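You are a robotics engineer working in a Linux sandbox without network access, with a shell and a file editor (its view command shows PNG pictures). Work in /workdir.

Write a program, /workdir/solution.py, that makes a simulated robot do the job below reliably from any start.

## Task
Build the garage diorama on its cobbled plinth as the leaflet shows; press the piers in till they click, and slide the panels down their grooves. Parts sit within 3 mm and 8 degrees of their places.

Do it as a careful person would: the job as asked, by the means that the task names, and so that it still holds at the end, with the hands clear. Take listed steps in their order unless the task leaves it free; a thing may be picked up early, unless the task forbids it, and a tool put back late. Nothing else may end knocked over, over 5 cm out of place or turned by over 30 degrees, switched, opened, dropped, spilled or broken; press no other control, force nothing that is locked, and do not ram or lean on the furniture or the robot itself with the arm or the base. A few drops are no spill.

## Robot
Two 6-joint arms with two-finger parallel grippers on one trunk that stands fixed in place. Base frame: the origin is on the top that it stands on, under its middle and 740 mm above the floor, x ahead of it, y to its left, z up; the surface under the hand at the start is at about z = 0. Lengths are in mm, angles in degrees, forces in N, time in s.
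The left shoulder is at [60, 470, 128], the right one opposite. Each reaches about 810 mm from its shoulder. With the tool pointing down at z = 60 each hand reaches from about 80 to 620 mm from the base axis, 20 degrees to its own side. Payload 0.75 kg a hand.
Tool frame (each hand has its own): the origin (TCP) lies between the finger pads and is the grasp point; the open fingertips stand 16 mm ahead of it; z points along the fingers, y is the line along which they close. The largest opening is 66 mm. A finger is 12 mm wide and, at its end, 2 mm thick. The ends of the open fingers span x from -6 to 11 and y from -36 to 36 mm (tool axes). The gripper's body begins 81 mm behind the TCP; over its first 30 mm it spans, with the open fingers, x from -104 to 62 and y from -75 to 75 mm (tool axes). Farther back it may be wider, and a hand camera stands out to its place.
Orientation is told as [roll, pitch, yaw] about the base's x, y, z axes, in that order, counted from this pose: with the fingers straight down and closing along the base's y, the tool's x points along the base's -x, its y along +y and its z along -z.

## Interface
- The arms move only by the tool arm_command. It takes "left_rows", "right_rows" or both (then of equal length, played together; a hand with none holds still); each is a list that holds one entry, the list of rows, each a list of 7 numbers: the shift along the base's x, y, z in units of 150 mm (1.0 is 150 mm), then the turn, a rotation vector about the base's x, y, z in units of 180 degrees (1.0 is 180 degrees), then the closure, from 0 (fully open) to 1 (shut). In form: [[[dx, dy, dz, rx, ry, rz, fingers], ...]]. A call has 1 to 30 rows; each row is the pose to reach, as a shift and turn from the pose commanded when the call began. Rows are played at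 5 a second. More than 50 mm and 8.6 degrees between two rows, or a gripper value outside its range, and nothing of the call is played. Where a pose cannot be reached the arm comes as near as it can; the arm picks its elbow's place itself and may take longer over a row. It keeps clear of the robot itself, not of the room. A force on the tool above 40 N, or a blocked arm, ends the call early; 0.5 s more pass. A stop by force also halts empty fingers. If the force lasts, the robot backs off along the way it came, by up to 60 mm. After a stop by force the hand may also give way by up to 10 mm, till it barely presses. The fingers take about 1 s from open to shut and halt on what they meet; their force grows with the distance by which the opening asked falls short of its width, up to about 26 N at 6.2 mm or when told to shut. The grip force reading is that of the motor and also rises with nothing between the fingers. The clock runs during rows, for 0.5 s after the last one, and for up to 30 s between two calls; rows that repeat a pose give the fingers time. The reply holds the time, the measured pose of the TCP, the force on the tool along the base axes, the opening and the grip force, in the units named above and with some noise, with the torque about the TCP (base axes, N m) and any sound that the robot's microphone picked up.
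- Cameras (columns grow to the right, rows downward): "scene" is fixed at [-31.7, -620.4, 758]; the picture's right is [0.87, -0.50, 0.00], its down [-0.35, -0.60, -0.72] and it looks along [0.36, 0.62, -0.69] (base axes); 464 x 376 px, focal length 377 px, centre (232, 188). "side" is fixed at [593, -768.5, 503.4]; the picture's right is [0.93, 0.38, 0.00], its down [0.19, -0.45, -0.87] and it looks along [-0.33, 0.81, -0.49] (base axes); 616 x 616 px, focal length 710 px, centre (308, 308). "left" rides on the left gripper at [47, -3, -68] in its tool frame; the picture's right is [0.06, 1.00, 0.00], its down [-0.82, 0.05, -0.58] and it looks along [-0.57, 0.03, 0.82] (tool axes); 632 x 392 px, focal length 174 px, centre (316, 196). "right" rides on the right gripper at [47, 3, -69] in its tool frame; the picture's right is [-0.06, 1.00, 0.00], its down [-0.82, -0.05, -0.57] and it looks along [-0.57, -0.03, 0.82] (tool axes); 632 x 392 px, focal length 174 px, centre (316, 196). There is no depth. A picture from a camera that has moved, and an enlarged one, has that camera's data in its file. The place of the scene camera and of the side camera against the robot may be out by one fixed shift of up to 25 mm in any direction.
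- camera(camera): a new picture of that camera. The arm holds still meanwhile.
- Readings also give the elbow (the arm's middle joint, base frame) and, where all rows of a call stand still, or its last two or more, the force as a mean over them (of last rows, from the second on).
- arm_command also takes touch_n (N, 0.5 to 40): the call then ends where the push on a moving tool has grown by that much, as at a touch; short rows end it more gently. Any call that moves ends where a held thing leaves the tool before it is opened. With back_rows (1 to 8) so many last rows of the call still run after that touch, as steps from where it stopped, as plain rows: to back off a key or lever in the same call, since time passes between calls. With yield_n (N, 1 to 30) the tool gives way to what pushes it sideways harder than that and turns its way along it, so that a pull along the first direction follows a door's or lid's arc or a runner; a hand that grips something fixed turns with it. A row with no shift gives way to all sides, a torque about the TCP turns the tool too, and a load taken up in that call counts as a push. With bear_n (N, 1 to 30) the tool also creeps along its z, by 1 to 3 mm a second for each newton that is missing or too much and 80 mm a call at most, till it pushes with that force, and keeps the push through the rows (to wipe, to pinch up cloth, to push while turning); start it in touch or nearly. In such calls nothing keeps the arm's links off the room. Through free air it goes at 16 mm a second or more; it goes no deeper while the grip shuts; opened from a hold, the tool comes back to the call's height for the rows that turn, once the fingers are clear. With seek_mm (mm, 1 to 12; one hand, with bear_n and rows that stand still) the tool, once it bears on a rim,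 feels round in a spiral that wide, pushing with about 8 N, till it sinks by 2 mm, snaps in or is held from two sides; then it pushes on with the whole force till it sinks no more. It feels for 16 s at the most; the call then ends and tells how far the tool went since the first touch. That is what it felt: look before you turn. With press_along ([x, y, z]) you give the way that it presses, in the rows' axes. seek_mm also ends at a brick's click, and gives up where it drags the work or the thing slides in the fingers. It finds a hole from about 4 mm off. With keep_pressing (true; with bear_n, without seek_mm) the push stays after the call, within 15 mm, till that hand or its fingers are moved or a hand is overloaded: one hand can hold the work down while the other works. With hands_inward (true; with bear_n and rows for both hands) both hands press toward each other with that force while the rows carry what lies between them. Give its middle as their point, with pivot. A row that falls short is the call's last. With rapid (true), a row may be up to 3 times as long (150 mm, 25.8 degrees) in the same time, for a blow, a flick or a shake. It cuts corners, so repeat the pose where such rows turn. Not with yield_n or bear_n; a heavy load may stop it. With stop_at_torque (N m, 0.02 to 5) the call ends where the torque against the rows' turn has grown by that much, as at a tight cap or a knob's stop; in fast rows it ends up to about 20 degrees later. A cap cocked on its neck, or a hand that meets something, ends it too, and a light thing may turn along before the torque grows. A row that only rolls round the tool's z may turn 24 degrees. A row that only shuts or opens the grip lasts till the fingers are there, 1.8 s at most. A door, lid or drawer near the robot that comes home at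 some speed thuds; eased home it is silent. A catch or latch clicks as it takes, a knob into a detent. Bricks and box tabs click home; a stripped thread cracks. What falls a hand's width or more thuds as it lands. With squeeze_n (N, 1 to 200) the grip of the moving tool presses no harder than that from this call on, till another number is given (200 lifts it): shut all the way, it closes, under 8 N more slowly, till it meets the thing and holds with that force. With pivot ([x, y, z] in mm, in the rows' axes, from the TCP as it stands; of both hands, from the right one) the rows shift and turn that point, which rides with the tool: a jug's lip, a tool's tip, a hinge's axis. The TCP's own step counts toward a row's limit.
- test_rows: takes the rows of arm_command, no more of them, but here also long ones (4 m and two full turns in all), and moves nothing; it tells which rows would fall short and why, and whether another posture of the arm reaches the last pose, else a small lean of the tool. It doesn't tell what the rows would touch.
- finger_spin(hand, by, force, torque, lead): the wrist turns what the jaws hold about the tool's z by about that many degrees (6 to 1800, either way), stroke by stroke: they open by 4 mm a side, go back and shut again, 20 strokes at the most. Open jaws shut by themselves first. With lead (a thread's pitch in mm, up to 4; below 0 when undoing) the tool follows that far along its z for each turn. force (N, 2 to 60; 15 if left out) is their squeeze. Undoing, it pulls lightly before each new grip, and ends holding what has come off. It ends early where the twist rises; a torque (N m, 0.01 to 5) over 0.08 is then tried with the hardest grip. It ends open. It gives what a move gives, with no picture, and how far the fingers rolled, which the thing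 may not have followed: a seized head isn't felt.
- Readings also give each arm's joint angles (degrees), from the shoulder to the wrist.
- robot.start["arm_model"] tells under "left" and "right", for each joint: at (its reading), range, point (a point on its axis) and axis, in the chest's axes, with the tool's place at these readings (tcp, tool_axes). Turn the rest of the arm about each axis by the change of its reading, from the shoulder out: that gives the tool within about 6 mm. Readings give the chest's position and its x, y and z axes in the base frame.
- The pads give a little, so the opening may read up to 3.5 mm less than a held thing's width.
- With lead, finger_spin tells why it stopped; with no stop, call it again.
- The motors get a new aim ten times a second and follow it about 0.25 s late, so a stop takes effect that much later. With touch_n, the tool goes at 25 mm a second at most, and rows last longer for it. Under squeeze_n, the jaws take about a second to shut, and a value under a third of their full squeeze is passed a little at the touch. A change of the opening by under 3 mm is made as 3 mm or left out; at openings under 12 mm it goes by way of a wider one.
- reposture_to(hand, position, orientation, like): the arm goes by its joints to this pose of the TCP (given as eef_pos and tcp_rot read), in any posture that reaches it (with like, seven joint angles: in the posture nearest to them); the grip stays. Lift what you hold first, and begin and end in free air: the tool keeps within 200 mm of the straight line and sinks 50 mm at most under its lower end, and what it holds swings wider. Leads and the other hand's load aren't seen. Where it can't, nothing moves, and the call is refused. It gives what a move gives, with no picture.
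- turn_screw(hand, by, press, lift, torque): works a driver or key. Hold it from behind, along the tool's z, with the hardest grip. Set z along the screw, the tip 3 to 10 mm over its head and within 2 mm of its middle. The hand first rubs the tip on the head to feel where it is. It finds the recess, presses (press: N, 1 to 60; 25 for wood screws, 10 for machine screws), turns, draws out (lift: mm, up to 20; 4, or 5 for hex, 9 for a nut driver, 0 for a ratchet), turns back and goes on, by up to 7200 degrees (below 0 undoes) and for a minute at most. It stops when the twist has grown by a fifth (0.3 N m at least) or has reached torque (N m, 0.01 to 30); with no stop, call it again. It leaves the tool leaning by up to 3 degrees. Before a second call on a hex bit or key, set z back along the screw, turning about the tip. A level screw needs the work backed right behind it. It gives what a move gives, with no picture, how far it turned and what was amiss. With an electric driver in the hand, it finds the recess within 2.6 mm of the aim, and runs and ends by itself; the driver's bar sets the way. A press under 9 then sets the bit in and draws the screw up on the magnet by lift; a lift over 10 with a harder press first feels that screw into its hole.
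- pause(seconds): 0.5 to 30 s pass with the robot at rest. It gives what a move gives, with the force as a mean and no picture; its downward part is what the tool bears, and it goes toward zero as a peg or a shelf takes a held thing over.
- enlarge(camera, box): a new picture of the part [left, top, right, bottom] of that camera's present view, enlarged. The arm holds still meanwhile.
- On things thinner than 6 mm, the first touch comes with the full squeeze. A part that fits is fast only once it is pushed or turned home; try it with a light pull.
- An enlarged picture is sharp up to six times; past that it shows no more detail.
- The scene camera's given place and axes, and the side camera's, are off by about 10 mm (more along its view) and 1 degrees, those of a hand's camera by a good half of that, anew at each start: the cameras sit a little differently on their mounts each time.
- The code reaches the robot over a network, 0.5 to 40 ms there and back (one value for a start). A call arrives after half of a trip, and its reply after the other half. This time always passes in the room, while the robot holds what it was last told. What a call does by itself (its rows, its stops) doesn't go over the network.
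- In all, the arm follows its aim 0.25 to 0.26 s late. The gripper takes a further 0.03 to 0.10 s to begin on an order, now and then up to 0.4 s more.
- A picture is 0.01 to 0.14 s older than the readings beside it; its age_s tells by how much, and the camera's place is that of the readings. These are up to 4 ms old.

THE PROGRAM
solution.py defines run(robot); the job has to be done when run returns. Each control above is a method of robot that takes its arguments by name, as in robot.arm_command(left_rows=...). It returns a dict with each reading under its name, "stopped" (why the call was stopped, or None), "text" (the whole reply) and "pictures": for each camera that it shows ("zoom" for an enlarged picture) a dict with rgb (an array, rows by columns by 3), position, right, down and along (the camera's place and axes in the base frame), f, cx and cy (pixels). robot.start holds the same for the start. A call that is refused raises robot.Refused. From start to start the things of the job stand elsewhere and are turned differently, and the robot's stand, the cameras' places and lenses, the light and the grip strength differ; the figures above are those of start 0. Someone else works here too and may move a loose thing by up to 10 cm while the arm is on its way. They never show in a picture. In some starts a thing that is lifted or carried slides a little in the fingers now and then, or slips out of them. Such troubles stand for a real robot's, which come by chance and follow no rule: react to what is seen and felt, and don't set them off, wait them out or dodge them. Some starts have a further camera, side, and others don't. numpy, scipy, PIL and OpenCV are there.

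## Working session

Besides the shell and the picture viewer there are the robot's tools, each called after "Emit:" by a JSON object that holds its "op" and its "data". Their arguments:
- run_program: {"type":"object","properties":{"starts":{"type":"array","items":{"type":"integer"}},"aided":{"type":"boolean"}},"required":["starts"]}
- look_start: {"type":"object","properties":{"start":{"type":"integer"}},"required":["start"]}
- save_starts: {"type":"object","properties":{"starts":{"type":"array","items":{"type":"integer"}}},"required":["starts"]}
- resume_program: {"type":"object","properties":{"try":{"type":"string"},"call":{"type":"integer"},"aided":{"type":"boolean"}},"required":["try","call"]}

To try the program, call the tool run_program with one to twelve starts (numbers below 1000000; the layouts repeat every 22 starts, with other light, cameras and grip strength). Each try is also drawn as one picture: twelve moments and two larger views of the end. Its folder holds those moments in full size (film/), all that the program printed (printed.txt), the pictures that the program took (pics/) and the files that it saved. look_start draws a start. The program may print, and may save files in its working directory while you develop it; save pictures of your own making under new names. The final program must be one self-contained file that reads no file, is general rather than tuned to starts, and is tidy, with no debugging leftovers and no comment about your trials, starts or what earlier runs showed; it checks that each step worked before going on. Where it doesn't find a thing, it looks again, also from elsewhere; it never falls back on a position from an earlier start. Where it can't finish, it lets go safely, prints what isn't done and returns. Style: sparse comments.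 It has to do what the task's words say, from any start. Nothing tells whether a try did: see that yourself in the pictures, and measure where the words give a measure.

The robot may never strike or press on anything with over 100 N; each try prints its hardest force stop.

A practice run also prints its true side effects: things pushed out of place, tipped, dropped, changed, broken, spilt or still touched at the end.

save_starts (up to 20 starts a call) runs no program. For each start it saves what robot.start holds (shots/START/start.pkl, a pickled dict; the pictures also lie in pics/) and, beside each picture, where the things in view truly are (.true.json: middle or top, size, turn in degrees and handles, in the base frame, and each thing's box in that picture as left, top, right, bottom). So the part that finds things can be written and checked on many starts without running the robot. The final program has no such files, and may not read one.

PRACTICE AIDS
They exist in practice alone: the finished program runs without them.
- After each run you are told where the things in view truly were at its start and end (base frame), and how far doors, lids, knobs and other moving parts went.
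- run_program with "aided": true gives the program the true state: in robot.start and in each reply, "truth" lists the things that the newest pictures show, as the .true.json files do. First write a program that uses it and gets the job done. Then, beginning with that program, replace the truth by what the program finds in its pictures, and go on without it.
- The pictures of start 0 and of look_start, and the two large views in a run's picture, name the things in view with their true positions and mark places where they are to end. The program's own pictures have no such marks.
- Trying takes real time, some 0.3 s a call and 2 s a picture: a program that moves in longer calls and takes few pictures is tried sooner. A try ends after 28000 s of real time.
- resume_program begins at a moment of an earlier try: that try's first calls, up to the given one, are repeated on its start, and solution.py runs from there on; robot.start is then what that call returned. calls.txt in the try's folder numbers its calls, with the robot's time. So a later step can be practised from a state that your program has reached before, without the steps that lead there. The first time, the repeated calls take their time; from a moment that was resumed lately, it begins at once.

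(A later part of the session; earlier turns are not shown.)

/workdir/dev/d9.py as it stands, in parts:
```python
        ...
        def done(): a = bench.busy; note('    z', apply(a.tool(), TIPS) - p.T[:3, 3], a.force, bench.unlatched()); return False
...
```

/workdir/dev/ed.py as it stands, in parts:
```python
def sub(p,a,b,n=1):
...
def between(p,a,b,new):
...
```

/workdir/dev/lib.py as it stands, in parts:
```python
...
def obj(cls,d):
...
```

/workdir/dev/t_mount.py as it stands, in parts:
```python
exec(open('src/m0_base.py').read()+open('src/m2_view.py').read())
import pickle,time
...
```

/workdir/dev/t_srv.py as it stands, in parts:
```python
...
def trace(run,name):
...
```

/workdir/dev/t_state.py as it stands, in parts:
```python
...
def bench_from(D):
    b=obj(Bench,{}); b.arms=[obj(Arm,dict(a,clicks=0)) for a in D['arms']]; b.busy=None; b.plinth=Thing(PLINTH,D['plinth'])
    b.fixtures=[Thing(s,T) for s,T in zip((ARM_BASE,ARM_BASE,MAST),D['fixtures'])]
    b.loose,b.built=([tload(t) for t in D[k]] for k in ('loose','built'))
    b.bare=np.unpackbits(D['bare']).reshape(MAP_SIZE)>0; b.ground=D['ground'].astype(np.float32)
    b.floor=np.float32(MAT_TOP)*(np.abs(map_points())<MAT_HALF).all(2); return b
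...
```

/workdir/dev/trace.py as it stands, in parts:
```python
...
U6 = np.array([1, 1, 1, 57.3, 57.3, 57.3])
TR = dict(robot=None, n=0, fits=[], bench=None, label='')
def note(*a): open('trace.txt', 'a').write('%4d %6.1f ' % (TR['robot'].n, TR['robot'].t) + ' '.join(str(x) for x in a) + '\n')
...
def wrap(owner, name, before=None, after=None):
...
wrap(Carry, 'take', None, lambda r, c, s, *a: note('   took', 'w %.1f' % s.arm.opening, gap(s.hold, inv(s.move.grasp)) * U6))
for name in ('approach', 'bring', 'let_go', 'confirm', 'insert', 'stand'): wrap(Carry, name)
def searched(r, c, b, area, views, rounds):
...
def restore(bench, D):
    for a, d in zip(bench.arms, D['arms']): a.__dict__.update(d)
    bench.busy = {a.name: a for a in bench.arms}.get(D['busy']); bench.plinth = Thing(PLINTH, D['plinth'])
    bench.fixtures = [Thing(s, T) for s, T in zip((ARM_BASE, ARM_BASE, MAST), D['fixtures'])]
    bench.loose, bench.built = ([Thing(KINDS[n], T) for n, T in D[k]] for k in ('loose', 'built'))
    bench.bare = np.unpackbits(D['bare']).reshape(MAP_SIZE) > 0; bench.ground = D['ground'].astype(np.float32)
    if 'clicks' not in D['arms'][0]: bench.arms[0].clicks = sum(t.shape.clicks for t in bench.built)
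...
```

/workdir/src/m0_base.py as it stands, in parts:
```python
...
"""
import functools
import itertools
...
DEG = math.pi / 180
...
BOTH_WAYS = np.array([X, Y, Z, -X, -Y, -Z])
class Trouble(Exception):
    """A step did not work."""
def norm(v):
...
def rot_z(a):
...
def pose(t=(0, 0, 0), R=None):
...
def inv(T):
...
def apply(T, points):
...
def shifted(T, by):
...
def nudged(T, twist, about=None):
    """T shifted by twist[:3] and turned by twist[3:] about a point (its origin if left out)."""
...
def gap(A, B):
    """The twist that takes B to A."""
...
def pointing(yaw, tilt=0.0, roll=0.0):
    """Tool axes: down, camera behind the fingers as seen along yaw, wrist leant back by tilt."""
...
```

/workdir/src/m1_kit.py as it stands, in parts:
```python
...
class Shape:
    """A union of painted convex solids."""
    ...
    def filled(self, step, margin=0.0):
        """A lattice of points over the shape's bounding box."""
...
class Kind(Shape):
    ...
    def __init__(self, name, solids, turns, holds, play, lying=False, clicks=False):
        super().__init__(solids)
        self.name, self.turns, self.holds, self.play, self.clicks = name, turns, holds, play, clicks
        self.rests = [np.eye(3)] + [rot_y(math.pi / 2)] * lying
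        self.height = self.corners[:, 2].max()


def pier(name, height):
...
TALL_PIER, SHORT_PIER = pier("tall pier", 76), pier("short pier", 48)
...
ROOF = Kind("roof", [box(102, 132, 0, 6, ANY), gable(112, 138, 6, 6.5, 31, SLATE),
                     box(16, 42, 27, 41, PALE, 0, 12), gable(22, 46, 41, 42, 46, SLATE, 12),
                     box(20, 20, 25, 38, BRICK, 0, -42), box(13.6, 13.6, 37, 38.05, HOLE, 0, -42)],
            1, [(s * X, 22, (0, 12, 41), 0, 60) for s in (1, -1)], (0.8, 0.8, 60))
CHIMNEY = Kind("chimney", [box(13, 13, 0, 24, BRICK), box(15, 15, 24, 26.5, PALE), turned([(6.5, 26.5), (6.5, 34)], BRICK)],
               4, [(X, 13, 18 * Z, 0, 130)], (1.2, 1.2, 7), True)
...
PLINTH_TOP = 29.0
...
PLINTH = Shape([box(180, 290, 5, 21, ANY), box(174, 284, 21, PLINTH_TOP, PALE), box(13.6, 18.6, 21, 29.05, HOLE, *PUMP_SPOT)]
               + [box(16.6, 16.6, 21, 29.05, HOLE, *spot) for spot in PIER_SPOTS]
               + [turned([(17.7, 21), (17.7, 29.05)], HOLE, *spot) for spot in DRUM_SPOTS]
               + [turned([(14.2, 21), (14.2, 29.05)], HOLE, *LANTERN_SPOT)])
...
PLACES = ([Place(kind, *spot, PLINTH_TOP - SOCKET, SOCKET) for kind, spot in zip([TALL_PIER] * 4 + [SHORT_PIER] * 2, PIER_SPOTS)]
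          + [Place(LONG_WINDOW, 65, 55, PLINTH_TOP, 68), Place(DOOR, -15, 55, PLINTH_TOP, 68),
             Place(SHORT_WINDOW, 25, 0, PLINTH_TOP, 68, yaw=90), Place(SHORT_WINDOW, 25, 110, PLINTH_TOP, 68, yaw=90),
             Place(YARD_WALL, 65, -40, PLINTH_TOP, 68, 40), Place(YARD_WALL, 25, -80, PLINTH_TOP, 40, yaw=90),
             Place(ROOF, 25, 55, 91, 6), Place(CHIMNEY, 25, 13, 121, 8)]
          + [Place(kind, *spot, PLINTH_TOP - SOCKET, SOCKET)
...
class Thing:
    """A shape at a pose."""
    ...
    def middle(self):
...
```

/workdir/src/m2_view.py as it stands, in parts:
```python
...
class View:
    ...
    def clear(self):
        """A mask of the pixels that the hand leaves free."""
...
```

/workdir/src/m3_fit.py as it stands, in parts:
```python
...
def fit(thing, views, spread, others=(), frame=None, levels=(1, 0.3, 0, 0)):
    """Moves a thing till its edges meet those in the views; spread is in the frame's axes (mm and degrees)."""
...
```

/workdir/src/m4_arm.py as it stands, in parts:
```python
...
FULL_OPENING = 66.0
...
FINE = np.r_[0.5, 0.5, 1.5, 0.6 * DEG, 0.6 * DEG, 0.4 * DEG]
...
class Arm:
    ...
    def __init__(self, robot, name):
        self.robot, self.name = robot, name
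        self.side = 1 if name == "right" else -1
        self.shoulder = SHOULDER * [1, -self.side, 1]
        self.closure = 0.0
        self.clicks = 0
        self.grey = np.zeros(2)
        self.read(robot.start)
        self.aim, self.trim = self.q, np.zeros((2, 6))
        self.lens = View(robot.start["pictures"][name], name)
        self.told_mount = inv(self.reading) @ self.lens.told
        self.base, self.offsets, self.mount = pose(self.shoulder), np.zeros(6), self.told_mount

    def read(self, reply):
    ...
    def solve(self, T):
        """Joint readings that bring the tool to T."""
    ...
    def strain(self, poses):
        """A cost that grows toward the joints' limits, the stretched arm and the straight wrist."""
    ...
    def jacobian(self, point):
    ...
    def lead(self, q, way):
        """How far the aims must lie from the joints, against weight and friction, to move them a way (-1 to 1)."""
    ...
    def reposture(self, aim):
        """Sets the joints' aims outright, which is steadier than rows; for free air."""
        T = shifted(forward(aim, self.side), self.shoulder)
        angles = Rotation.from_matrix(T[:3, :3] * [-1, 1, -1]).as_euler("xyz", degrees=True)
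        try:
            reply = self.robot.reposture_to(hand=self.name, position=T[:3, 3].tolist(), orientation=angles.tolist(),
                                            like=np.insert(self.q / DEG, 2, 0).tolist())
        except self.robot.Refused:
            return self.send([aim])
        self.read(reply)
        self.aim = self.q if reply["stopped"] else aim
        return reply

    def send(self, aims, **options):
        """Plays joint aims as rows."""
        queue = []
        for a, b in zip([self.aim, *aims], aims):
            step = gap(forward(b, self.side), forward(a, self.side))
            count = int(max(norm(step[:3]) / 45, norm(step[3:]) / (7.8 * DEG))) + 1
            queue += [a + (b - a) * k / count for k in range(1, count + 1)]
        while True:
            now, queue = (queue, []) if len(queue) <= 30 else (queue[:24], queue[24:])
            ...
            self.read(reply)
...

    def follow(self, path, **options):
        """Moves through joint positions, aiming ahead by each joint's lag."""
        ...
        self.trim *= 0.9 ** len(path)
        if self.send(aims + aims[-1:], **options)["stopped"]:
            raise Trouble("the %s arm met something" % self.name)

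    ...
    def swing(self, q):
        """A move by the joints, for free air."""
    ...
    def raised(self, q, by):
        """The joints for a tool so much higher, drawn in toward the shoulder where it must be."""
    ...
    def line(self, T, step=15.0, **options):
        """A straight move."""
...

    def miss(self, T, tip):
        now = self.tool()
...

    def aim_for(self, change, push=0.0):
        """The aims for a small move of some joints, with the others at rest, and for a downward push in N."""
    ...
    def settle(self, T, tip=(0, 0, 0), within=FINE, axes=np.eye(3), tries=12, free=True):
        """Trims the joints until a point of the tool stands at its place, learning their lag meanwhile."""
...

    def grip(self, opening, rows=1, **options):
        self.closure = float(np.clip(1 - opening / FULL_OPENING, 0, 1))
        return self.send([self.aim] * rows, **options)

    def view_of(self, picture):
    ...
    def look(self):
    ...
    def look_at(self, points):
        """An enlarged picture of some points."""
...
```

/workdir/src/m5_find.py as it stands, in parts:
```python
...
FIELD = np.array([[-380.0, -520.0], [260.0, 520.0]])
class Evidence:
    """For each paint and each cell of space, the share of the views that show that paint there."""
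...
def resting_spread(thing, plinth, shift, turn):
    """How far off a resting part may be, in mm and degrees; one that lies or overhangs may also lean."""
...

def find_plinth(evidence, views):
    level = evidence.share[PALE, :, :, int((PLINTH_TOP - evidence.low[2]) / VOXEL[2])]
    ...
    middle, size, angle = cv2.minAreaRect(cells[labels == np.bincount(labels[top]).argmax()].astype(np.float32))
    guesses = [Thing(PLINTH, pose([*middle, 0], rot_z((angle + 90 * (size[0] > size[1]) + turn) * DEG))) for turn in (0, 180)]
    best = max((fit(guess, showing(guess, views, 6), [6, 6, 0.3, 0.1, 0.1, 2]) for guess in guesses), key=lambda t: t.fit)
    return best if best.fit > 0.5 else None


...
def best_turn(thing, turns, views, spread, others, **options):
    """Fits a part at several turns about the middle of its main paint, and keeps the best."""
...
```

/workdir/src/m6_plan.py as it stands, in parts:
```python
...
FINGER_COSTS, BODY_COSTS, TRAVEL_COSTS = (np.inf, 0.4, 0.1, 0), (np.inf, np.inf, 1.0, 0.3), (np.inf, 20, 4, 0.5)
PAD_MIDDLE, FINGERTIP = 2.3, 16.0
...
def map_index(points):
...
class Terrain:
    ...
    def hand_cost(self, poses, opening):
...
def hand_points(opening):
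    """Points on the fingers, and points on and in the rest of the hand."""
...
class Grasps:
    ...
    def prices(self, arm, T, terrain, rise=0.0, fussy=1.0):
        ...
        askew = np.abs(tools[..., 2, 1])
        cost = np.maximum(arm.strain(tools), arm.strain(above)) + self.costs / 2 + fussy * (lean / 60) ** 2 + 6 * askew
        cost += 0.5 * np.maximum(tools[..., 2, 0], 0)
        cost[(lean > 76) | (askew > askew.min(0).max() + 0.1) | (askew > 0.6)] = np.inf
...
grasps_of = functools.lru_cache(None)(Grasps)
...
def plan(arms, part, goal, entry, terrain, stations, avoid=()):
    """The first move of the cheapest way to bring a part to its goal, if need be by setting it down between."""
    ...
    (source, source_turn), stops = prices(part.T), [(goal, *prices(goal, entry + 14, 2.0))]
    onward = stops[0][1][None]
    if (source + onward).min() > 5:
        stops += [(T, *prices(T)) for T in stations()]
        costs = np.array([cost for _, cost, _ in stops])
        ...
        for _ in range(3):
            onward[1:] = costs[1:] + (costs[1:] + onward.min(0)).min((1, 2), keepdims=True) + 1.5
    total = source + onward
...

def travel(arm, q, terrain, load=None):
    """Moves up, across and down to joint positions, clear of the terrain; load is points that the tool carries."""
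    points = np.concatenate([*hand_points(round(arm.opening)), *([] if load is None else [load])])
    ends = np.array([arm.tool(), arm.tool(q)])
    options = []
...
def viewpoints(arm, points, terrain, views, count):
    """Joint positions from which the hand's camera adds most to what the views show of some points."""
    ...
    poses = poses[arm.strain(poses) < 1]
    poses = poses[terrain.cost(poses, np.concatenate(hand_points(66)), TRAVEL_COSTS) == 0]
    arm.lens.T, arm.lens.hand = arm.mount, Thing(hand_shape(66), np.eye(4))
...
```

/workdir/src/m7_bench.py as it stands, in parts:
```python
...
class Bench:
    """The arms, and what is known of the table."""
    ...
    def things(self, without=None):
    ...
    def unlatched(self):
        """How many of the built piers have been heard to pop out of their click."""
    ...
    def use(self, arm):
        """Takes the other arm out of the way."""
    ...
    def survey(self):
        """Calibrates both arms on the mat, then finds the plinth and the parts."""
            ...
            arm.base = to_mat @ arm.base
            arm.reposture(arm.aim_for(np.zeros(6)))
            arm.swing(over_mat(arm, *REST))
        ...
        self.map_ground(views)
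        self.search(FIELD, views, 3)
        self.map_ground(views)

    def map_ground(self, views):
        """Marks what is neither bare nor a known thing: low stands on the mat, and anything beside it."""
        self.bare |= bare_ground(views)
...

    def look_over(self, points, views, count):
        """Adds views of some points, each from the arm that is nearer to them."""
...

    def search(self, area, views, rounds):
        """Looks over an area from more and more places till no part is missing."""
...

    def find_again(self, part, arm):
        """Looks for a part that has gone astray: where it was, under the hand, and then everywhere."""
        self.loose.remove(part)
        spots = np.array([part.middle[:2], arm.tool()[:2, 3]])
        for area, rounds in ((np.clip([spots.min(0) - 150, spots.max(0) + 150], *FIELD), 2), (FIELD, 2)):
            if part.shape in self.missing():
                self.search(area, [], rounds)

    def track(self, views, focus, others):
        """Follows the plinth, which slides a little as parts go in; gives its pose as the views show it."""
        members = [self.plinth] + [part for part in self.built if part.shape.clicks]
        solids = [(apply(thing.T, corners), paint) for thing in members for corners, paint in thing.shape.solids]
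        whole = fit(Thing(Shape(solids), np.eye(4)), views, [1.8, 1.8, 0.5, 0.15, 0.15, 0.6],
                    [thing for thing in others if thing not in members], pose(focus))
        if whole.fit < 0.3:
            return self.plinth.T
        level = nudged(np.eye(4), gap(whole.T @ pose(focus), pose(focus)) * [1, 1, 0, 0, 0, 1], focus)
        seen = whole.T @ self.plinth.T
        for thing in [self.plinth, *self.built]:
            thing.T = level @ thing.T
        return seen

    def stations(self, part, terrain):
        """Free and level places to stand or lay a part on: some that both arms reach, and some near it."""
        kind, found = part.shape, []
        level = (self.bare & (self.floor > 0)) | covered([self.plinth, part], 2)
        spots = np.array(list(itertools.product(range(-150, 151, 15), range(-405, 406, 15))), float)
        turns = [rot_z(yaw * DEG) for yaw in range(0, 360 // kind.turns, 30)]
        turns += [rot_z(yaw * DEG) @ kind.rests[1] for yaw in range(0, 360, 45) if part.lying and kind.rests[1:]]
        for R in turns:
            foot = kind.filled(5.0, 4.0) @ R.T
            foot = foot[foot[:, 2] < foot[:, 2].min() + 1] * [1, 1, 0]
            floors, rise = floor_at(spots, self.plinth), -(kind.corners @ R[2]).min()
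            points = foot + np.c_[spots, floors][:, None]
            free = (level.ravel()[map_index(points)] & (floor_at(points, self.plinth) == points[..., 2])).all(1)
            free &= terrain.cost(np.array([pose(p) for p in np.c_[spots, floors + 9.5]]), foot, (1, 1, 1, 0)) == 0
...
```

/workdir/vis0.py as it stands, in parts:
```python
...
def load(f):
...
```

```bash
cd /workdir && cat dev/lib.py | head -40; python3 - <<'E'
import pickle,glob
seen=set()
for f in sorted(glob.glob('runs/*/log.pkl')):
    try: L=pickle.load(open(f,'rb'))
    except Exception as e: continue
    for e in L:
        if not isinstance(e,dict) or 'reply' not in e: continue
        s=e['reply'].get('stopped')
        if s and s[14:60] not in seen: seen.add(s[14:60]); print(f,e.get('n'),s)
L=pickle.load(open('runs/025_start0/log.pkl','rb'))
for e in L:
    if 454<=e['n']<=461: print(e['n'],e['name'],[ [round(x*150,1) for x in r[:3]] for r in e['args'].get('left_rows',[[]])[0]],e['reply'].get('left_eef_pos'),e['reply'].get('left_contact_force'))
E
```

```text
import glob,pickle,time
exec(''.join(open(f).read() for f in sorted(glob.glob('/workdir/src/m*.py'))))
np.set_printoptions(suppress=True,linewidth=220,precision=2)
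def obj(cls,d):
    o=cls.__new__(cls); o.__dict__.update(d); return o
def load_survey(run):
    D=pickle.load(open(run+'/survey.pkl','rb'))
    arms=[obj(Arm,a) for a in D['arms']]
    return arms,[fix(obj(View,v),arms[v['camera']=='right'].tool(v['q'])) for v in D['views']]
def fix(v,tool):
    v.level=float(np.log(np.percentile(v.rgb[::4,::4].mean(2),85)+6)); v.hand=Thing(hand_shape(round(min(getattr(v,'opening',66)+1,66))),tool); return v
def load_mosaic(f):
    v=obj(View,pickle.load(open(f+'.pkl','rb'))); v.rgb=np.ascontiguousarray(cv2.imread(f+'.png')[...,::-1]); return fix(v,v.tool)
def show(im,name='v/a.png'): cv2.imwrite('/workdir/'+name,im[...,::-1])
def rect(v,O,U,V,ur,vr,s=10,tick=5,label=''):
    """plane O+u U+v V, u to the right, v up"""
    u=np.arange(ur[0]*s,ur[1]*s+1)/s; w=np.arange(vr[1]*s,vr[0]*s-1,-1)/s
    Pn=np.array(O,float)+u[None,:,None]*np.array(U,float)+w[:,None,None]*np.array(V,float)
    uv=v.project(Pn).astype(np.float32); im=cv2.remap(v.rgb,uv[...,0],uv[...,1],cv2.INTER_CUBIC)
    im=cv2.copyMakeBorder(im,14,16,26,4,cv2.BORDER_CONSTANT,value=(255,255,255)); F=cv2.FONT_HERSHEY_SIMPLEX
    for a in range(int(np.ceil(ur[0])),int(ur[1])+1):
        x=int(round((a-ur[0])*s))+26
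        if a%tick==0: cv2.putText(im,str(a),(x-8,im.shape[0]-1),F,.33,(0,0,0))
        if a%tick==0 or s>=6: im[-16:-16+(6 if a%tick==0 else 3),x]=0
        if a%tick==0:
            for b in range(int(np.ceil(vr[0]/tick))*tick,int(vr[1])+1,tick):
                y=int(round((vr[1]-b)*s))+14; im[y-1:y+2,x]=(0,255,255); im[y,x-1:x+2]=(0,255,255)
    for b in range(int(np.ceil(vr[0])),int(vr[1])+1):
        y=int(round((vr[1]-b)*s))+14
        if b%tick==0: cv2.putText(im,str(b),(0,y+3),F,.3,(0,0,0))
        if b%tick==0 or s>=6: im[y,26-(5 if b%tick==0 else 2):26]=0
    cv2.putText(im,label,(28,11),F,.4,(200,0,0)); return im
def tile(ims,W=1560):
    rows=[[]]
    for im in ims:
        if sum(i.shape[1] for i in rows[-1])+im.shape[1]>W: rows.append([])
        rows[-1].append(im)
    out=[]
    for r in rows:
        h=max(i.shape[0] for i in r); R=np.hstack([np.pad(i,((0,h-i.shape[0]),(0,0),(0,0)),constant_values=255) for i in r]); out.append(R)
runs/012_start2/log.pkl 272 stopped in row 7 (left hand): the force on the tool passed its limit at 42 N (the readings are from after the stop); the commanded pose is now the measured one
runs/014_start2/log.pkl 11 stopped in row 2 (left hand): it sank and bears again, or is held from two sides; the commanded pose is now the measured one
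runs/015_start2/log.pkl 18 stopped in row 4 (left hand): the force on the tool passed its limit at 41 N (the readings are from after the stop); the commanded pose is now the measured one
runs/015_start2/log.pkl 98 stopped in row 3 (right hand): the force on the tool passed its limit at 44 N (the readings are from after the stop); the commanded pose is now the measured one
runs/021_start0/log.pkl 390 stopped in row 1 (right hand): the force on the tool passed its limit at 40 N (the readings are from after the stop); the commanded pose is now the measured one
runs/021_start0/log.pkl 393 stopped in row 2 (right hand): the force on the tool passed its limit at 44 N (the readings are from after the stop); the commanded pose is now the measured one
runs/025_start0/log.pkl 456 stopped in row 1 (left hand): the force on the tool changed by as much as was asked; the commanded pose now lies on the row's line, as far along as the tool got
454 arm_command [[-0.0, 0.0, -1.0], [-0.0, 0.0, -2.0], [-0.0, 0.0, -3.0]] [414.5, -74.1, 105.2] [-7.1, 17.0, -1.8]
455 enlarge [] None None
456 arm_command [[-0.3, -1.8, -17.7]] [414.0, -74.7, 84.7] [2.8, -6.7, 0.0]
457 arm_command [[1.0, -2.0, 13.4]] [413.8, -74.4, 85.1] [-0.8, 0.5, -0.3]
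458 arm_command [[-0.1, -1.6, 21.1]] [414.0, -74.7, 84.9] [2.0, -4.7, -5.2]
459 arm_command [[-1.4, 0.2, -24.7]] [413.8, -74.8, 84.8] [0.0, -3.0, 2.9]
460 arm_command [[-1.3, 1.4, -9.0]] [412.8, -74.3, 79.5] [3.8, -7.0, 4.4]
461 arm_command [[3.4, -3.1, 44.4], [3.3, -2.7, 50.0], [3.3, -2.4, 52.3], [3.2, -2.0, 47.8], [3.1, -1.6, 46.1], [3.1, -1.4, 51.7], [3.1, -1.1, 57.4], [3.1, -1.1, 57.4]] [413.7, -74.0, 125.3] [-5.9, 12.8, -2.6]
```

```bash
cd /workdir && cp -r src /tmp/src_ctx5 && python3 - <<'E'
exec(open('dev/ed.py').read())
# ---- arm
sub('m4_arm.py','''        self.closure = 0.0
        self.clicks = 0
''','''        self.closure, self.load, self.clicks = 0.0, np.zeros((0, 3)), 0
''')
sub('m4_arm.py','''        except self.robot.Refused:
            return self.send([aim])
''','''        except self.robot.Refused:
            return self.play([aim])
''')
sub('m4_arm.py','''    def send(self, aims, **options):
        """Plays joint aims as rows."""
''','''    def play(self, aims, **options):
        """Plays joint aims as rows."""
''')
sub('m4_arm.py','''    def follow(self, path, **options):''','''    def relax(self):
        """Aims at where the arm stands, so that it presses on nothing."""
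        self.reposture(self.aim_for(np.zeros(6)))

    def send(self, aims, **options):
        """Moves the aims, and tells whether the move ran to its end."""
        stopped = self.play(aims, **options)["stopped"]
        if stopped:
            self.relax()
        return not stopped

    def follow(self, path, **options):''')
sub('m4_arm.py','''        if self.send(aims + aims[-1:], **options)["stopped"]:
''','''        if not self.send(aims + aims[-1:], **options):
''')
sub('m4_arm.py','''    def miss(self, T, tip):''','''    def lift(self, by):
        """Straight up, or as nearly so as the arm can."""
        T = shifted(self.tool(), by * Z)
        self.line(T, step=7) if self.strain(T) < np.inf else self.swing(self.raised(self.q, by))

    def miss(self, T, tip):''')
sub('m4_arm.py','''    def grip(self, opening, rows=1, **options):
        self.closure = float(np.clip(1 - opening / FULL_OPENING, 0, 1))
        return self.send([self.aim] * rows, **options)
''','''    def grip(self, opening):
        self.closure = 1 - opening / FULL_OPENING
        self.send([self.aim])
''')
# ---- kit
sub('m1_kit.py','''        self.height = self.corners[:, 2].max()
''','''        self.height = self.corners[:, 2].max()
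        self.slenderness = self.height / np.ptp(solids[0][0][:, 0])
''')
# ---- find
sub('m5_find.py','def find_plinth(evidence, views):','def find_plinth(evidence, views, shape=PLINTH):')
sub('m5_find.py','guesses = [Thing(PLINTH, pose(','guesses = [Thing(shape, pose(')
sub('m5_find.py','return best if best.fit > 0.5 else None','return best if best.fit > 0.4 else None')
# ---- plan
sub('m6_plan.py','''        cost = np.maximum(arm.strain(tools), arm.strain(above)) + self.costs / 2 + fussy * (lean / 60) ** 2 + 6 * askew
''','''        cost = np.maximum(fussy * arm.strain(tools), arm.strain(above)) + fussy * (lean / 60) ** 2
        cost += self.costs / 2 + 6 * askew
''')
sub('m6_plan.py','''    onward = stops[0][1][None]
    if (source + onward).min() > 5:
''','''    onward, toll = stops[0][1][None], 1.3 + 0.014 * part.shape.slenderness ** 2
    if (source + onward).min() > toll + 2.7:
''')
sub('m6_plan.py','keepdims=True) + 1.5','keepdims=True) + toll')
sub('m6_plan.py','''def travel(arm, q, terrain, load=None):
    """Moves up, across and down to joint positions, clear of the terrain; load is points that the tool carries."""
    points = np.concatenate([*hand_points(round(arm.opening)), *([] if load is None else [load])])
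''','''def travel(arm, q, terrain):
    """Moves up, across and down to joint positions, with the hand and its load clear of the terrain."""
    points = np.concatenate([*hand_points(round(arm.opening)), arm.load])
''')
sub('m6_plan.py','np.concatenate(hand_points(66)), TRAVEL_COSTS) == 0]','np.concatenate([*hand_points(66), arm.load]), TRAVEL_COSTS) == 0]')
# ---- bench
sub('m7_bench.py','arm.reposture(arm.aim_for(np.zeros(6)))','arm.relax()')
between('m7_bench.py','    def look_over(','    def search(','''    def look_over(self, points, views, count, enlarged=False):
        """Adds views of some points, each from the arm that is nearer to them."""
        terrain = self.terrain()
        distances = np.array([norm(points - arm.base[:3, 3]) for arm in self.arms])
        for arm, distance in sorted(zip(self.arms, distances), key=lambda pair: pair[0] is not self.busy):
            near = points[distance <= distances.min(0)]
            for q in viewpoints(arm, near, terrain, views, math.ceil(count * len(near) / len(points))) if len(near) else []:
                self.use(arm)
                arm.closure = float(len(arm.load) > 0)
                travel(arm, q, terrain)
                views.append(arm.look_at(points) if enlarged else arm.look())
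        return views

''')
between('m7_bench.py','    def find_again(','    def stations(','''    def find_again(self, part, arm):
        """Looks for a part that has gone astray, where it was and under the hand."""
        self.loose.remove(part)
        spots = np.array([part.middle[:2], arm.tool()[:2, 3]])
        self.search(np.clip([spots.min(0) - 150, spots.max(0) + 150], *FIELD), [], 2)

    def assembly(self, parts):
        """The plinth with some parts on it, as one thing."""
        T = self.plinth.T
        solids = [(apply(inv(T) @ part.T, corners), paint) for part in parts for corners, paint in part.shape.solids]
        return Thing(Shape(PLINTH.solids + solids), T)

    def move_plinth(self, T, focus):
        """Slides the plinth and all on it along the mat, to agree with T at the focus."""
        twist = gap(T @ inv(self.plinth.T) @ pose(focus), pose(focus)) * [1, 1, 0, 0, 0, 1]
        for thing in [self.plinth, *self.built]:
            thing.T = nudged(thing.T, twist, focus)

    def track(self, views, focus, others):
        """Follows the plinth, which slides a little as parts go in; gives its pose as the views show it, if they do."""
        piers = [part for part in self.built if part.shape.clicks]
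        seen = fit(self.assembly(piers), views, [1.8, 1.8, 0.5, 0.15, 0.15, 0.6],
                   [thing for thing in others if thing not in [self.plinth, *piers]], pose(focus))
        if seen.fit > 0.3:
            self.move_plinth(seen.T, focus)
            return seen.T

    def find_plinth_again(self):
        views = self.look_over(apply(self.plinth.T, PLINTH.filled(40.0, 30.0) * [1, 1, 0]) + PLINTH_TOP * Z, [], 6)
        area = np.clip(self.plinth.T[:2, 3] + [[-250, -300], [250, 300]], *FIELD)
        seen = find_plinth(Evidence(views, area), views, self.assembly(self.built).shape)
        if seen:
            self.move_plinth(seen.T, seen.T[:3, 3])

''')
E
cat > src/m8_carry.py <<'E'


LIFTING_JOINT = np.eye(6)[1]
PINCH, TIPS = pose([PAD_MIDDLE, 0, 9]), np.array([PAD_MIDDLE, 0, FINGERTIP])
# How far off a part may sit in the fingers, in mm and degrees along the tool's axes.
GRASPED, HELD, SLIPPED = [0.9, 0.4, 0.7, 0.3, 0.8, 0.7], [0.35, 0.25, 0.35, 0.25, 1.0, 0.5], [2.5, 0.4, 2.5, 0.3, 5.0, 0.7]


class Rethink(Trouble):
    """A part has been seen to need another plan."""


def around(kind, T, margin):
    return (apply(T, kind.corners) + margin * BOTH_WAYS[:, None]).reshape(-1, 3)


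class Carry:
    """A part's way from where it rests to its goal, in the fingers of one arm."""

    def __init__(self, bench, part, move):
        self.bench, self.part, self.move = bench, part, move
        self.arm, self.kind, self.goal, self.final = move.arm, part.shape, move.target, move.final
        self.others = bench.things(part)
        self.hold, self.clearest, self.unlatched = None, 0.0, bench.unlatched()

    def perform(self, entries):
        self.take()
        if self.final:
            self.bring(entries[0] + 14)
            if not self.sight_seat() and self.kind is not ROOF:
                self.bench.find_plinth_again()
                self.goal = self.bench.plinth.T @ self.move.seat
                self.bring(entries[0] + 14)
                self.sight_seat()
            self.insert(entries)
        else:
            self.bring(14)
            self.stand()
        self.let_go()
        self.confirm()

    @property
    def axes(self):
        """Level axes that are turned like the goal."""
        return rot_z(math.atan2(-self.goal[0, 1], self.goal[1, 1]))

    def offset(self):
        """Where the held part is, seen from its goal."""
        return (gap(self.arm.tool() @ self.hold, self.goal).reshape(2, 3) @ self.axes).ravel()

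    def height(self):
        return self.offset()[2]

    def tool_for(self, height, miss=(0, 0, 0)):
        return nudged(self.goal, np.r_[self.axes @ [miss[0], miss[1], height], 0, 0, miss[2]]) @ inv(self.hold)

    def headroom(self, tool):
        return grasps_of(self.kind).headroom(self.part.T, tool)

    def approach(self):
        """Goes over the part and makes sure of its place; gives the tool's pose for the grasp."""
        arm, part, move = self.arm, self.part, self.move
        self.bench.use(arm)
        arm.closure = 1 - move.opening / FULL_OPENING
        tool = part.T @ move.turn @ move.grasp
        travel(arm, arm.solve(shifted(tool, self.headroom(tool) * Z)), self.bench.terrain(wary=move.wary))
        if abs(arm.opening - move.opening) > 3:
            arm.grip(move.opening)
        seen = best_turn(part, [0, 180] if part.lying else [0], [arm.look_at(apply(part.T, self.kind.corners))],
                         resting_spread(part, self.bench.plinth, 1.2, 70 / self.kind.radius), self.others)
        if seen.fit < 0.2:
            raise Trouble("the %s has moved" % self.kind.name)
        turned_round, part.T = seen.T[:3, 2] @ part.T[:3, 2] < 0, seen.T
        if turned_round:
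            raise Rethink("the %s lies the other way round" % self.kind.name)
        return part.T @ move.turn @ move.grasp

    def take(self):
        arm, tool = self.arm, self.approach()
        arm.line(tool, step=10)
        arm.settle(tool, within=FINE * [2.4, 1.8, 1, 2, 2, 3], axes=tool[:3, :3], tries=8, free=False)
        arm.grip(0)
        if abs(arm.opening + 1 - self.move.width) > 2:
            raise Trouble("the fingers miss the %s" % self.kind.name)
        # Closing centres and squares the part between the pads, and leaves the rest of the error.
        error = gap(inv(tool) @ arm.tool(), np.eye(4)) * [1, 0, 1, 0, 1, 0]
        self.note_hold(inv(self.move.grasp @ nudged(np.eye(4), error)))
        self.lift_out()
        self.measure()

    def lift_out(self):
        """Raises the part clear of what it stands in."""
        points = around(self.kind, self.arm.tool() @ self.hold, 1)
        rim = self.bench.terrain(self.part, False).levels[0][map_index(points)].max()
        self.arm.lift(max(rim + 8 - points[:, 2].min(), 24))

    def note_hold(self, hold):
        self.hold = hold
        self.arm.load = np.zeros((0, 3)) if hold is None else apply(hold, np.r_[self.kind.corners, self.kind.marks[::3, 0]])

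    def check_hold(self):
        if self.arm.opening < max(self.move.width - 3.4, 1.5):
            self.note_hold(None)
            raise Trouble("the %s has slipped out" % self.kind.name)

    def measure(self):
        """Finds how the part sits in the fingers; gives how far it has shifted there."""
        self.check_hold()
        tool = self.arm.tool()
        T, pinch = tool @ self.hold, tool @ PINCH
        views = [self.arm.look_at(around(self.kind, T, 6))]

        def refined(turn, *spreads):
            thing = Thing(self.kind, nudged(T, np.r_[0, 0, 0, turn * DEG * pinch[:3, 1]], pinch[:3, 3]))
            for spread in spreads:
                fit(thing, views, spread, self.others, pinch)
            return thing

        seen = refined(0, HELD if self.clearest else GRASPED)
        for turns, enough in (([0], 0.88), ([-12, 12, -25, 25], 0.7)):
            if seen.fit < enough * (self.clearest or 0.5):
                rival = max((refined(turn, SLIPPED, GRASPED) for turn in turns), key=lambda t: t.fit)
                seen = rival if rival.fit > 1.1 * seen.fit + 0.02 else seen
        self.clearest = max(self.clearest, seen.fit)
        if seen.fit < max(0.35 * self.clearest, 0.15):
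            raise Trouble("the %s has turned in the fingers" % self.kind.name)
        self.note_hold(inv(tool) @ seen.T)
        return norm(apply(seen.T, self.kind.corners) - apply(T, self.kind.corners)).max()

    def carry_to(self, height):
        self.bench.use(self.arm)
        travel(self.arm, self.arm.solve(self.tool_for(height)), self.bench.terrain(self.part, self.move.wary))

    def bring(self, height):
        """Carries the part to a height over its goal."""
        for _ in range(3):
            self.carry_to(height)
            if self.measure() < 5:
                break

    def follow_seat(self, views, T):
        """Corrects the goal by views of the plinth, with the part at T; tells whether they show it."""
        seen = self.bench.track(views, self.goal[:3, 3], [Thing(self.kind, T), *self.others])
        self.goal = (self.bench.plinth.T if seen is None else seen) @ self.move.seat
        return seen is not None

    def sight_seat(self):
        """Looks at what the part is to stand on, from where the arm now is."""
        held = Thing(self.kind, self.arm.tool() @ self.hold)
        views = [self.arm.look(), self.arm.look_at(around(self.kind, self.goal, 25))]
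        found = self.follow_seat(views, held.T)
        if self.kind is CHIMNEY:
            roof = next(part for part in self.bench.built if part.shape is ROOF)
            others = [held, *(thing for thing in self.others if thing is not roof)]
            seen = fit(Thing(ROOF, roof.T), views, [1, 1, 0.6, 0.2, 0.2, 0.6], others, self.goal)
            self.goal = seen.T @ inv(roof.T) @ self.bench.plinth.T @ self.move.seat
        return found

    def touch_down(self, spot, entry):
        """Lowers the part by one joint alone, which keeps its line; tells whether it sank past the entry."""
        arm, tip = self.arm, self.hold[:3, 3]
        across, along, half = self.kind.play
        within = np.r_[0.55 * across, 0.5 * along, 1.2, 0.6 * DEG, 0.6 * DEG, min(0.5 * across / (half + 0.1), 3 * DEG)]
        q = arm.solve(self.tool_for(entry, spot))
        down = LIFTING_JOINT / -arm.jacobian(apply(arm.tool(), tip))[2, 1]
        arm.settle(arm.tool(q - 3.2 * down), tip, within, self.axes)
        arm.send([arm.aim_for(down * (self.height() - entry + 2.5))])
        stalls = 0
        for _ in range(5):
            self.check_hold()
            before = self.height() - entry
            if before < -2.8 or stalls > (across > 1):
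                break
            arm.send([arm.aim + down * k for k in (1, 2, 3)])
            stalls += before - (self.height() - entry) < 0.8 and before < 2
        return self.height() - entry < -2.5

    def insert(self, entries):
        """Tries the likeliest spots for each seat, one after another, till the part goes home."""
        across, along, half = self.kind.play

        def fits(miss):
            return (np.abs(miss[..., 0]) + half * np.abs(miss[..., 2]) < across) & (np.abs(miss[..., 1]) < along)

        spots = np.random.default_rng(0).standard_t(4, size=(700, 3)) * [0.55, 0.55, 0.3 * DEG]
        spots[0] = 0
        near, odds = fits(0.8 * (spots[:, None] - spots)), np.ones(len(spots))
        for entry in entries:
            self.arm.line(self.tool_for(entry + 5), step=5)
            for attempt in range(20):
                sank = self.touch_down(spots[(near @ odds).argmax() if attempt else 0], entry)
                miss = self.offset()[[0, 1, 5]]
                if sank and self.measure() < 3 and (entry > entries[-1] or self.slide(0.3 * miss)):
                    break
                odds[fits(0.9 * (spots - miss))] *= 0.25
                self.arm.lift(entry + 6 - self.height())
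                self.measure()
                if attempt % 5 == 4 and self.final:
                    self.sight_seat()
            else:
                raise Trouble("the %s does not go into its seat" % self.kind.name)

    def slide(self, miss):
        """Slides the entered part down and presses it home; a pier must click."""
        arm, height, clicks = self.arm, np.inf, self.kind.clicks and self.final

        def home():
            return self.bench.unlatched() < self.unlatched if clicks else self.height() < 1.3

        while 1.5 < self.height() < height - 1.5:
            height = self.height()
            if height > 9:
                q = arm.solve(self.tool_for(max(height - 36, -1), miss))
                arm.send([q + arm.lead(q, np.clip((q - arm.q) / (0.3 * DEG), -1, 1))], touch_n=30)
            else:
                arm.line(self.tool_for(-1.5, miss), step=4)
            self.check_hold()
        for push in range(2, 31 if clicks else 15, 4):
            if home() or (push > 12 and self.height() > 4):
                break
            arm.send([arm.aim_for(arm.solve(self.tool_for(self.height() - 1, miss)) - arm.q, push)])
            self.check_hold()
        return home() or (self.height() < 2.2 and not clicks)

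    def stand(self):
        """Stands the part on a level place."""
        self.arm.line(self.tool_for(5), step=5)
        self.touch_down(np.zeros(3), 0)

    def let_go(self):
        """Opens the fingers and lifts them clear."""
        arm = self.arm
        if self.hold is not None:
            self.part.T = arm.tool() @ self.hold
        arm.send([arm.aim_for(np.zeros(6))])
        arm.grip(max(self.move.opening, min(arm.opening + 12, FULL_OPENING)))
        self.note_hold(None)
        arm.lift(self.headroom(arm.tool()))

    def give_back(self):
        """After a mishap, returns what is still in the fingers to where it came from."""
        if self.hold is not None:
            self.goal, self.final = self.part.T, False
            try:
                self.check_hold()
                self.lift_out()
                self.carry_to(24)
                self.measure()
                self.insert([10])
            except Trouble:
                if self.hold is not None:
                    with contextlib.suppress(Trouble):
                        self.arm.line(self.tool_for(0), step=5, touch_n=12)
        with contextlib.suppress(Trouble):
            self.let_go()

    def confirm(self):
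        """Checks that the released part stands at its goal, from elsewhere too if in doubt."""
        def seated(thing):
            error = gap(thing.T, self.goal)
            return thing.fit > 0.15 and abs(error[2]) < 2.5 and norm(error[3:5]) < 6 * DEG

        def located(views):
            tries = [fit(Thing(self.kind, shifted(self.goal, up * Z)), views, [1.5, 1.5, 1, 1.5, 1.5, 2], self.others)
                     for up in (0, 4, 8)]
            return max(tries, key=lambda thing: thing.fit * (1 + 0.2 * seated(thing)))

        points = around(self.kind, self.goal, 8)
        views = [self.arm.look_at(points)]
        if self.final:
            self.follow_seat([self.arm.look(), *views], self.goal)
        seen = located(views)
        if not seated(seen):
            seen = located(self.bench.look_over(points, [], 3, True))
        if seen.fit < 0.15:
            raise Trouble("the %s is not where it was put" % self.kind.name)
        if not seated(seen):
            self.part.T = seen.T
            raise Rethink("the %s does not stand right" % self.kind.name)
        level = (seen.T - self.goal)[:3, 3] * [1, 1, 0]
        self.part.T = self.bench.plinth.T @ self.move.seat if self.final else shifted(self.goal, level)
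E
cat > src/m9_job.py <<'E'


def press(bench, spot, done, most):
    """Pushes down on a spot with shut fingers, harder and harder till it is done."""
    turns = [pointing(yaw * DEG, lean * DEG) for yaw in range(0, 360, 30) for lean in range(0, 50, 10)]
    tools = np.array([pose(spot + 6 * Z - R @ TIPS, R) for R in turns])
    terrain = bench.terrain(wary=False)
    cost = terrain.hand_cost(tools, 0) + 6 * (1 + tools[:, 2, 2])
    costs = np.array([cost + arm.strain(tools) + 0.7 * (arm is not bench.busy) for arm in bench.arms])
    if costs.min() == np.inf:
        return
    side, index = np.unravel_index(costs.argmin(), costs.shape)
    arm, tool = bench.arms[side], tools[index]
    bench.use(arm)
    travel(arm, arm.raised(arm.solve(tool), 25), terrain)
    arm.grip(0)
    arm.line(tool, step=8)
    arm.settle(tool, TIPS, FINE * 2.5)
    for push in range(0, most + 1, 4):
        arm.send([arm.aim_for(arm.solve(shifted(tool, -7 * Z)) - arm.q, push)])
        if done():
            break
    arm.lift(30)


def latch_piers(bench, near):
    """Presses the piers home again that have popped out of their click, the nearest first."""
    piers = sorted((part for part in bench.built if part.shape.clicks), key=lambda part: norm(part.middle - near))
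    roofs = [part for part in bench.built if part.shape is ROOF]
    for most, pier in itertools.product((8, 20), piers):
        before, spot = bench.unlatched(), apply(pier.T, pier.shape.height * Z)
        if roofs and pier.shape is TALL_PIER:
            spot = apply(roofs[0].T, [0, math.copysign(62, apply(inv(roofs[0].T), spot)[1]), 31])
        if before > 0:
            with contextlib.suppress(Trouble):
                press(bench, spot, lambda: bench.unlatched() < before, most)


def choose(bench, place, avoid):
    """A part for a place and its next move."""
    if not any(part.shape is place.kind for part in bench.loose):
        bench.search(FIELD, [], 3)
    goal = bench.plinth.T @ place.T
    parts = sorted((part for part in bench.loose if part.shape is place.kind), key=lambda part: norm(part.middle - goal[:3, 3]))
    for wary, part in itertools.product((True, False), parts):
        terrain = bench.terrain(part, wary)
        move = plan(bench.arms, part, goal, place.entries[0], terrain, lambda: bench.stations(part, terrain), avoid)
        if move:
            move.wary, move.seat = wary, inv(bench.plinth.T) @ move.target
            return Carry(bench, part, move)
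    raise Trouble("no %s is within reach" % place.kind.name if parts else "no %s is to be seen" % place.kind.name)


def install(bench, place):
    """Brings a part to a place, starting afresh after a mishap."""
    avoid = []
    for _ in range(10):
        carry = choose(bench, place, avoid)
        try:
            carry.perform(place.entries)
        except Rethink:
            continue
        except (Trouble, carry.arm.robot.Refused) as trouble:
            print("Starting the step again, as %s." % trouble)
            avoid.append(carry.move.key)
            carry.give_back()
            bench.find_again(carry.part, carry.arm)
            continue
        if carry.final:
            bench.loose.remove(carry.part)
            bench.built.append(carry.part)
            latch_piers(bench, carry.part.middle)
            return
    raise Trouble("the %s does not stay in hand or in place" % place.kind.name)


def run(robot):
    bench = Bench(robot)
    try:
        bench.survey()
        for place in PLACES:
            install(bench, place)
    except (Trouble, robot.Refused) as trouble:
        print("Stopped, as %s." % trouble)
    with contextlib.suppress(Trouble, robot.Refused):
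        bench.use(None)
    undone = [place.kind.name for place in PLACES[len(bench.built):]] + ["a pier's click"] * bench.unlatched()
    print("Not done: %s." % ", ".join(undone) if undone else "The diorama is built.")
E
python3 - <<'E'
exec(open('/workdir/dev/ed.py').read())
sub('m0_base.py','import functools','import contextlib\nimport functools')
sub('m7_bench.py','''        self.search(FIELD, views, 3)
        self.map_ground(views)
''','''        self.search(FIELD, views, 3)
        if not self.plinth:
            raise Trouble("the plinth is not to be seen")
        self.map_ground(views)
''')
sub('dev/trace.py',"for name in ('approach', 'bring', 'let_go', 'confirm', 'insert', 'stand'): wrap(Carry, name)","""for name in ('approach', 'bring', 'let_go', 'confirm', 'insert', 'stand', 'perform'): wrap(Carry, name)
wrap(Carry, 'give_back', lambda s: (note('   GIVE BACK', s.hold is not None), TR.__setitem__('label', TR['label'] + 'G')))
wrap(Bench, 'find_plinth_again', lambda b: b.plinth.T, lambda r, c, b: (note('   PLINTH AGAIN', gap(b.plinth.T, c) * U6), TR.__setitem__('label', TR['label'] + 'P')))
wrap(Carry, 'stand', None, lambda *a: TR.__setitem__('label', TR['label'] + '*'))""")
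sub('dev/trace.py',"for a, d in zip(bench.arms, D['arms']): a.__dict__.update(d)","for a, d in zip(bench.arms, D['arms']): a.__dict__.update(d); a.load = np.zeros((0, 3))")
sub('dev/t_state.py',"dict(a,clicks=0)","dict(a,clicks=0,load=np.zeros((0,3)))")
sub('dev/t_state.py',"    b=obj(Bench,{});","    b=obj(Bench,{'search':lambda *a:0});")
E
./build.sh dev/trace.py; for r in 023_start0 023_start1 023_start3; do python3 dev/t_state.py $r 0 | grep -v "^tall pier.*goal" | cut -c1-130; done
```

```text
1924 solution.py
short pier   right cost 3.9 [-249. -117.    8.] lean 25 az -136 | lean 65 az 90 | goal at [110. -80.  21.] up [ 0. -0.  1.] (0.1s)
short pier   right cost 3.7 [-316. -168.    8.] lean 25 az 29 | lean 65 az -0 | goal at [ 30. -80.  21.] up [ 0. -0.  1.] (0.1s) 
long window  left  cost 0.8 [120. 355.  39.] lean 25 az 90 | lean 25 az -90 | goal at [110.  55.  29.] up [ 0. -0.  1.] (0.2s) 
door panel   left  cost 0.2 [ 45. 355.  39.] lean 10 az 90 | lean 10 az -90 | goal at [30. 55. 29.] up [ 0. -0.  1.] (0.1s) 
short window left  cost 1.2 [ 45. 228.  39.] lean 30 az -90 | lean 30 az -0 | goal at [70.  0. 29.] up [ 0. -0.  1.] (0.1s) 
short window left  cost 0.1 [120. 228.  39.] lean 10 az -90 | lean 10 az -0 | goal at [ 70. 110.  29.] up [ 0. -0.  1.] (0.1s) 
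yard panel   left  cost 3.7 [-40. 235.  24.] lean 5 az 90 | lean 5 az 0 | station at [-120.    0.    5.] up [0. 0. 1.] (0.4s) 
yard panel   right cost 1.2 [-120.    0.   23.] lean 30 az -0 | lean 30 az 90 | goal at [110. -40.  29.] up [ 0. -0.  1.] (0.1s) 
yard panel   left  cost 4.7 [-40. 355.  24.] lean 40 az 90 | lean 40 az -0 | goal at [ 70. -80.  29.] up [ 0. -0.  1.] (0.1s) 
roof         right cost 2.5 [ 110. -317.   29.] lean 50 az 99 | lean 50 az 90 | goal at [70. 55. 91.] up [ 0. -0.  1.] (0.2s) 
chimney      right cost 2.1 [ -15. -401.   22.] lean 35 az 145 | lean 35 az 90 | goal at [ 70.  13. 121.] up [ 0. -0.  1.] (0.2s) 
drum         right cost 1.4 [-146. -326.   18.] lean 20 az -94 | lean 20 az 75 | goal at [ 67. -40.  21.] up [ 0. -0.  1.] (0.1s) 
drum         right cost 1.3 [-121. -410.   18.] lean 13 az -105 | lean 12 az -30 | goal at [ -10. -112.   21.] up [ 0. -0.  1.] (0
pump         right cost 1.3 [ -30. -290.   37.] lean 20 az 179 | lean 20 az -0 | goal at [-15.  12.  21.] up [ 0. -0.  1.] (0.2s) 
lantern      right cost 1.9 [ -30. -360.   58.] lean 42 az -83 | lean 42 az 45 | goal at [-17. 122.  21.] up [ 0. -0.  1.] (0.1s) 
short pier   right cost 3.0 [-167.  -97.   12.] lean 32 az 160 | lean 48 az -90 | goal at [110. -80.  21.] up [ 0. -0.  1.] (0.1s)
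short pier   left  cost 4.2 [-162.   90.   13.] lean 25 az -10 | lean 65 az -0 | goal at [ 30. -80.  21.] up [ 0. -0.  1.] (0.7s) 
long window  left  cost 0.9 [121. 355.  39.] lean 25 az -90 | lean 25 az -90 | goal at [110.  55.  29.] up [ 0. -0.  1.] (0.2s) 
door panel   left  cost 0.4 [ 46. 355.  40.] lean 10 az 90 | lean 10 az -90 | goal at [30. 55. 29.] up [ 0. -0.  1.] (0.1s) 
short window left  cost 1.2 [ 45. 228.  39.] lean 30 az -90 | lean 30 az -0 | goal at [70.  0. 29.] up [ 0. -0.  1.] (0.1s) 
short window left  cost 0.2 [120. 228.  39.] lean 10 az 90 | lean 10 az -0 | goal at [ 70. 110.  29.] up [ 0. -0.  1.] (0.1s) 
yard panel   left  cost 3.8 [-39. 235.  24.] lean 5 az 90 | lean 5 az 0 | station at [-120.    0.    5.] up [0. 0. 1.] (0.4s) 
yard panel   right cost 1.3 [-120.    0.   23.] lean 30 az -0 | lean 30 az 90 | goal at [110. -40.  29.] up [ 0. -0.  1.] (0.1s) 
yard panel   left  cost 4.5 [-40. 355.  24.] lean 40 az 90 | lean 40 az -0 | goal at [ 70. -80.  29.] up [ 0. -0.  1.] (0.1s) 
roof         right cost 2.7 [  75. -363.   29.] lean 50 az 73 | lean 50 az 90 | goal at [70. 55. 91.] up [ 0. -0.  1.] (0.2s) 
chimney      right cost 2.1 [  27. -229.   22.] lean 35 az -49 | lean 35 az 90 | goal at [ 70.  13. 121.] up [ 0. -0.  1.] (0.2s) 
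drum         right cost 1.2 [-219.  -44.   12.] lean 20 az -137 | lean 20 az 75 | goal at [ 67. -40.  21.] up [ 0. -0.  1.] (0.1s)
drum         right cost 0.4 [-215. -114.   13.] lean 5 az -55 | lean 5 az -0 | goal at [ -10. -112.   21.] up [ 0. -0.  1.] (0.1s)
pump         right cost 1.1 [ -30. -290.   37.] lean 20 az 178 | lean 20 az -0 | goal at [-15.  12.  21.] up [ 0. -0.  1.] (0.3s) 
lantern      right cost 1.9 [ -30. -360.   58.] lean 42 az 136 | lean 42 az 45 | goal at [-17. 122.  21.] up [ 0. -0.  1.] (0.2s) 
short pier   left  cost 6.5 [-100.  177.   13.] lean 5 az -163 | lean 5 az -0 | station at [-60.   0.  13.] up [-1.  0.  0.] (0.7s
short pier   right cost 3.8 [-84.   0.  13.] lean 25 az 180 | lean 65 az 90 | goal at [110. -80.  21.] up [-0.  0.  1.] (0.1s) 
short pier   right cost 4.0 [-287. -329.    8.] lean 25 az 75 | lean 65 az 90 | goal at [ 30. -80.  21.] up [-0.  0.  1.] (0.1s) 
long window  left  cost 0.8 [121. 355.  39.] lean 25 az -90 | lean 25 az -90 | goal at [110.  55.  29.] up [-0.  0.  1.] (0.2s) 
door panel   left  cost 0.3 [ 46. 355.  39.] lean 10 az 90 | lean 10 az -90 | goal at [30. 55. 29.] up [-0.  0.  1.] (0.1s) 
short window left  cost 1.2 [ 45. 228.  39.] lean 30 az -90 | lean 30 az -0 | goal at [70.  0. 29.] up [-0.  0.  1.] (0.1s) 
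short window left  cost 0.1 [120. 229.  39.] lean 10 az -90 | lean 10 az -0 | goal at [ 70. 110.  29.] up [-0.  0.  1.] (0.1s) 
yard panel   left  cost 3.7 [-40. 235.  24.] lean 5 az 90 | lean 5 az 0 | station at [-120.    0.    5.] up [0. 0. 1.] (0.4s) 
yard panel   right cost 1.2 [-120.    0.   23.] lean 30 az -0 | lean 30 az 90 | goal at [110. -40.  29.] up [-0.  0.  1.] (0.1s) 
yard panel   left  cost 4.3 [-40. 355.  23.] lean 40 az 90 | lean 40 az -0 | goal at [ 70. -80.  29.] up [-0.  0.  1.] (0.1s) 
roof         right cost 3.4 [  93. -396.   29.] lean 40 az 31 | lean 40 az -90 | goal at [70. 55. 91.] up [-0.  0.  1.] (0.2s) 
chimney      right cost 4.7 [ -34. -448.    7.] lean 14 az -75 | lean 72 az 90 | goal at [ 70.  13. 121.] up [-0.  0.  1.] (0.6s) 
drum         right cost 1.1 [-144. -122.   18.] lean 20 az 178 | lean 20 az 75 | goal at [ 67. -40.  21.] up [-0.  0.  1.] (0.1s) 
drum         right cost 0.8 [-127. -288.   18.] lean 12 az -98 | lean 12 az 105 | goal at [ -10. -112.   21.] up [-0.  0.  1.] (0.
pump         right cost 1.1 [ -30. -289.   36.] lean 20 az -180 | lean 20 az -0 | goal at [-15.  12.  21.] up [-0.  0.  1.] (0.2s)
lantern      right cost 1.9 [ -30. -360.   58.] lean 35 az -100 | lean 35 az 60 | goal at [-17. 122.  21.] up [-0.  0.  1.] (0.1s)
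```

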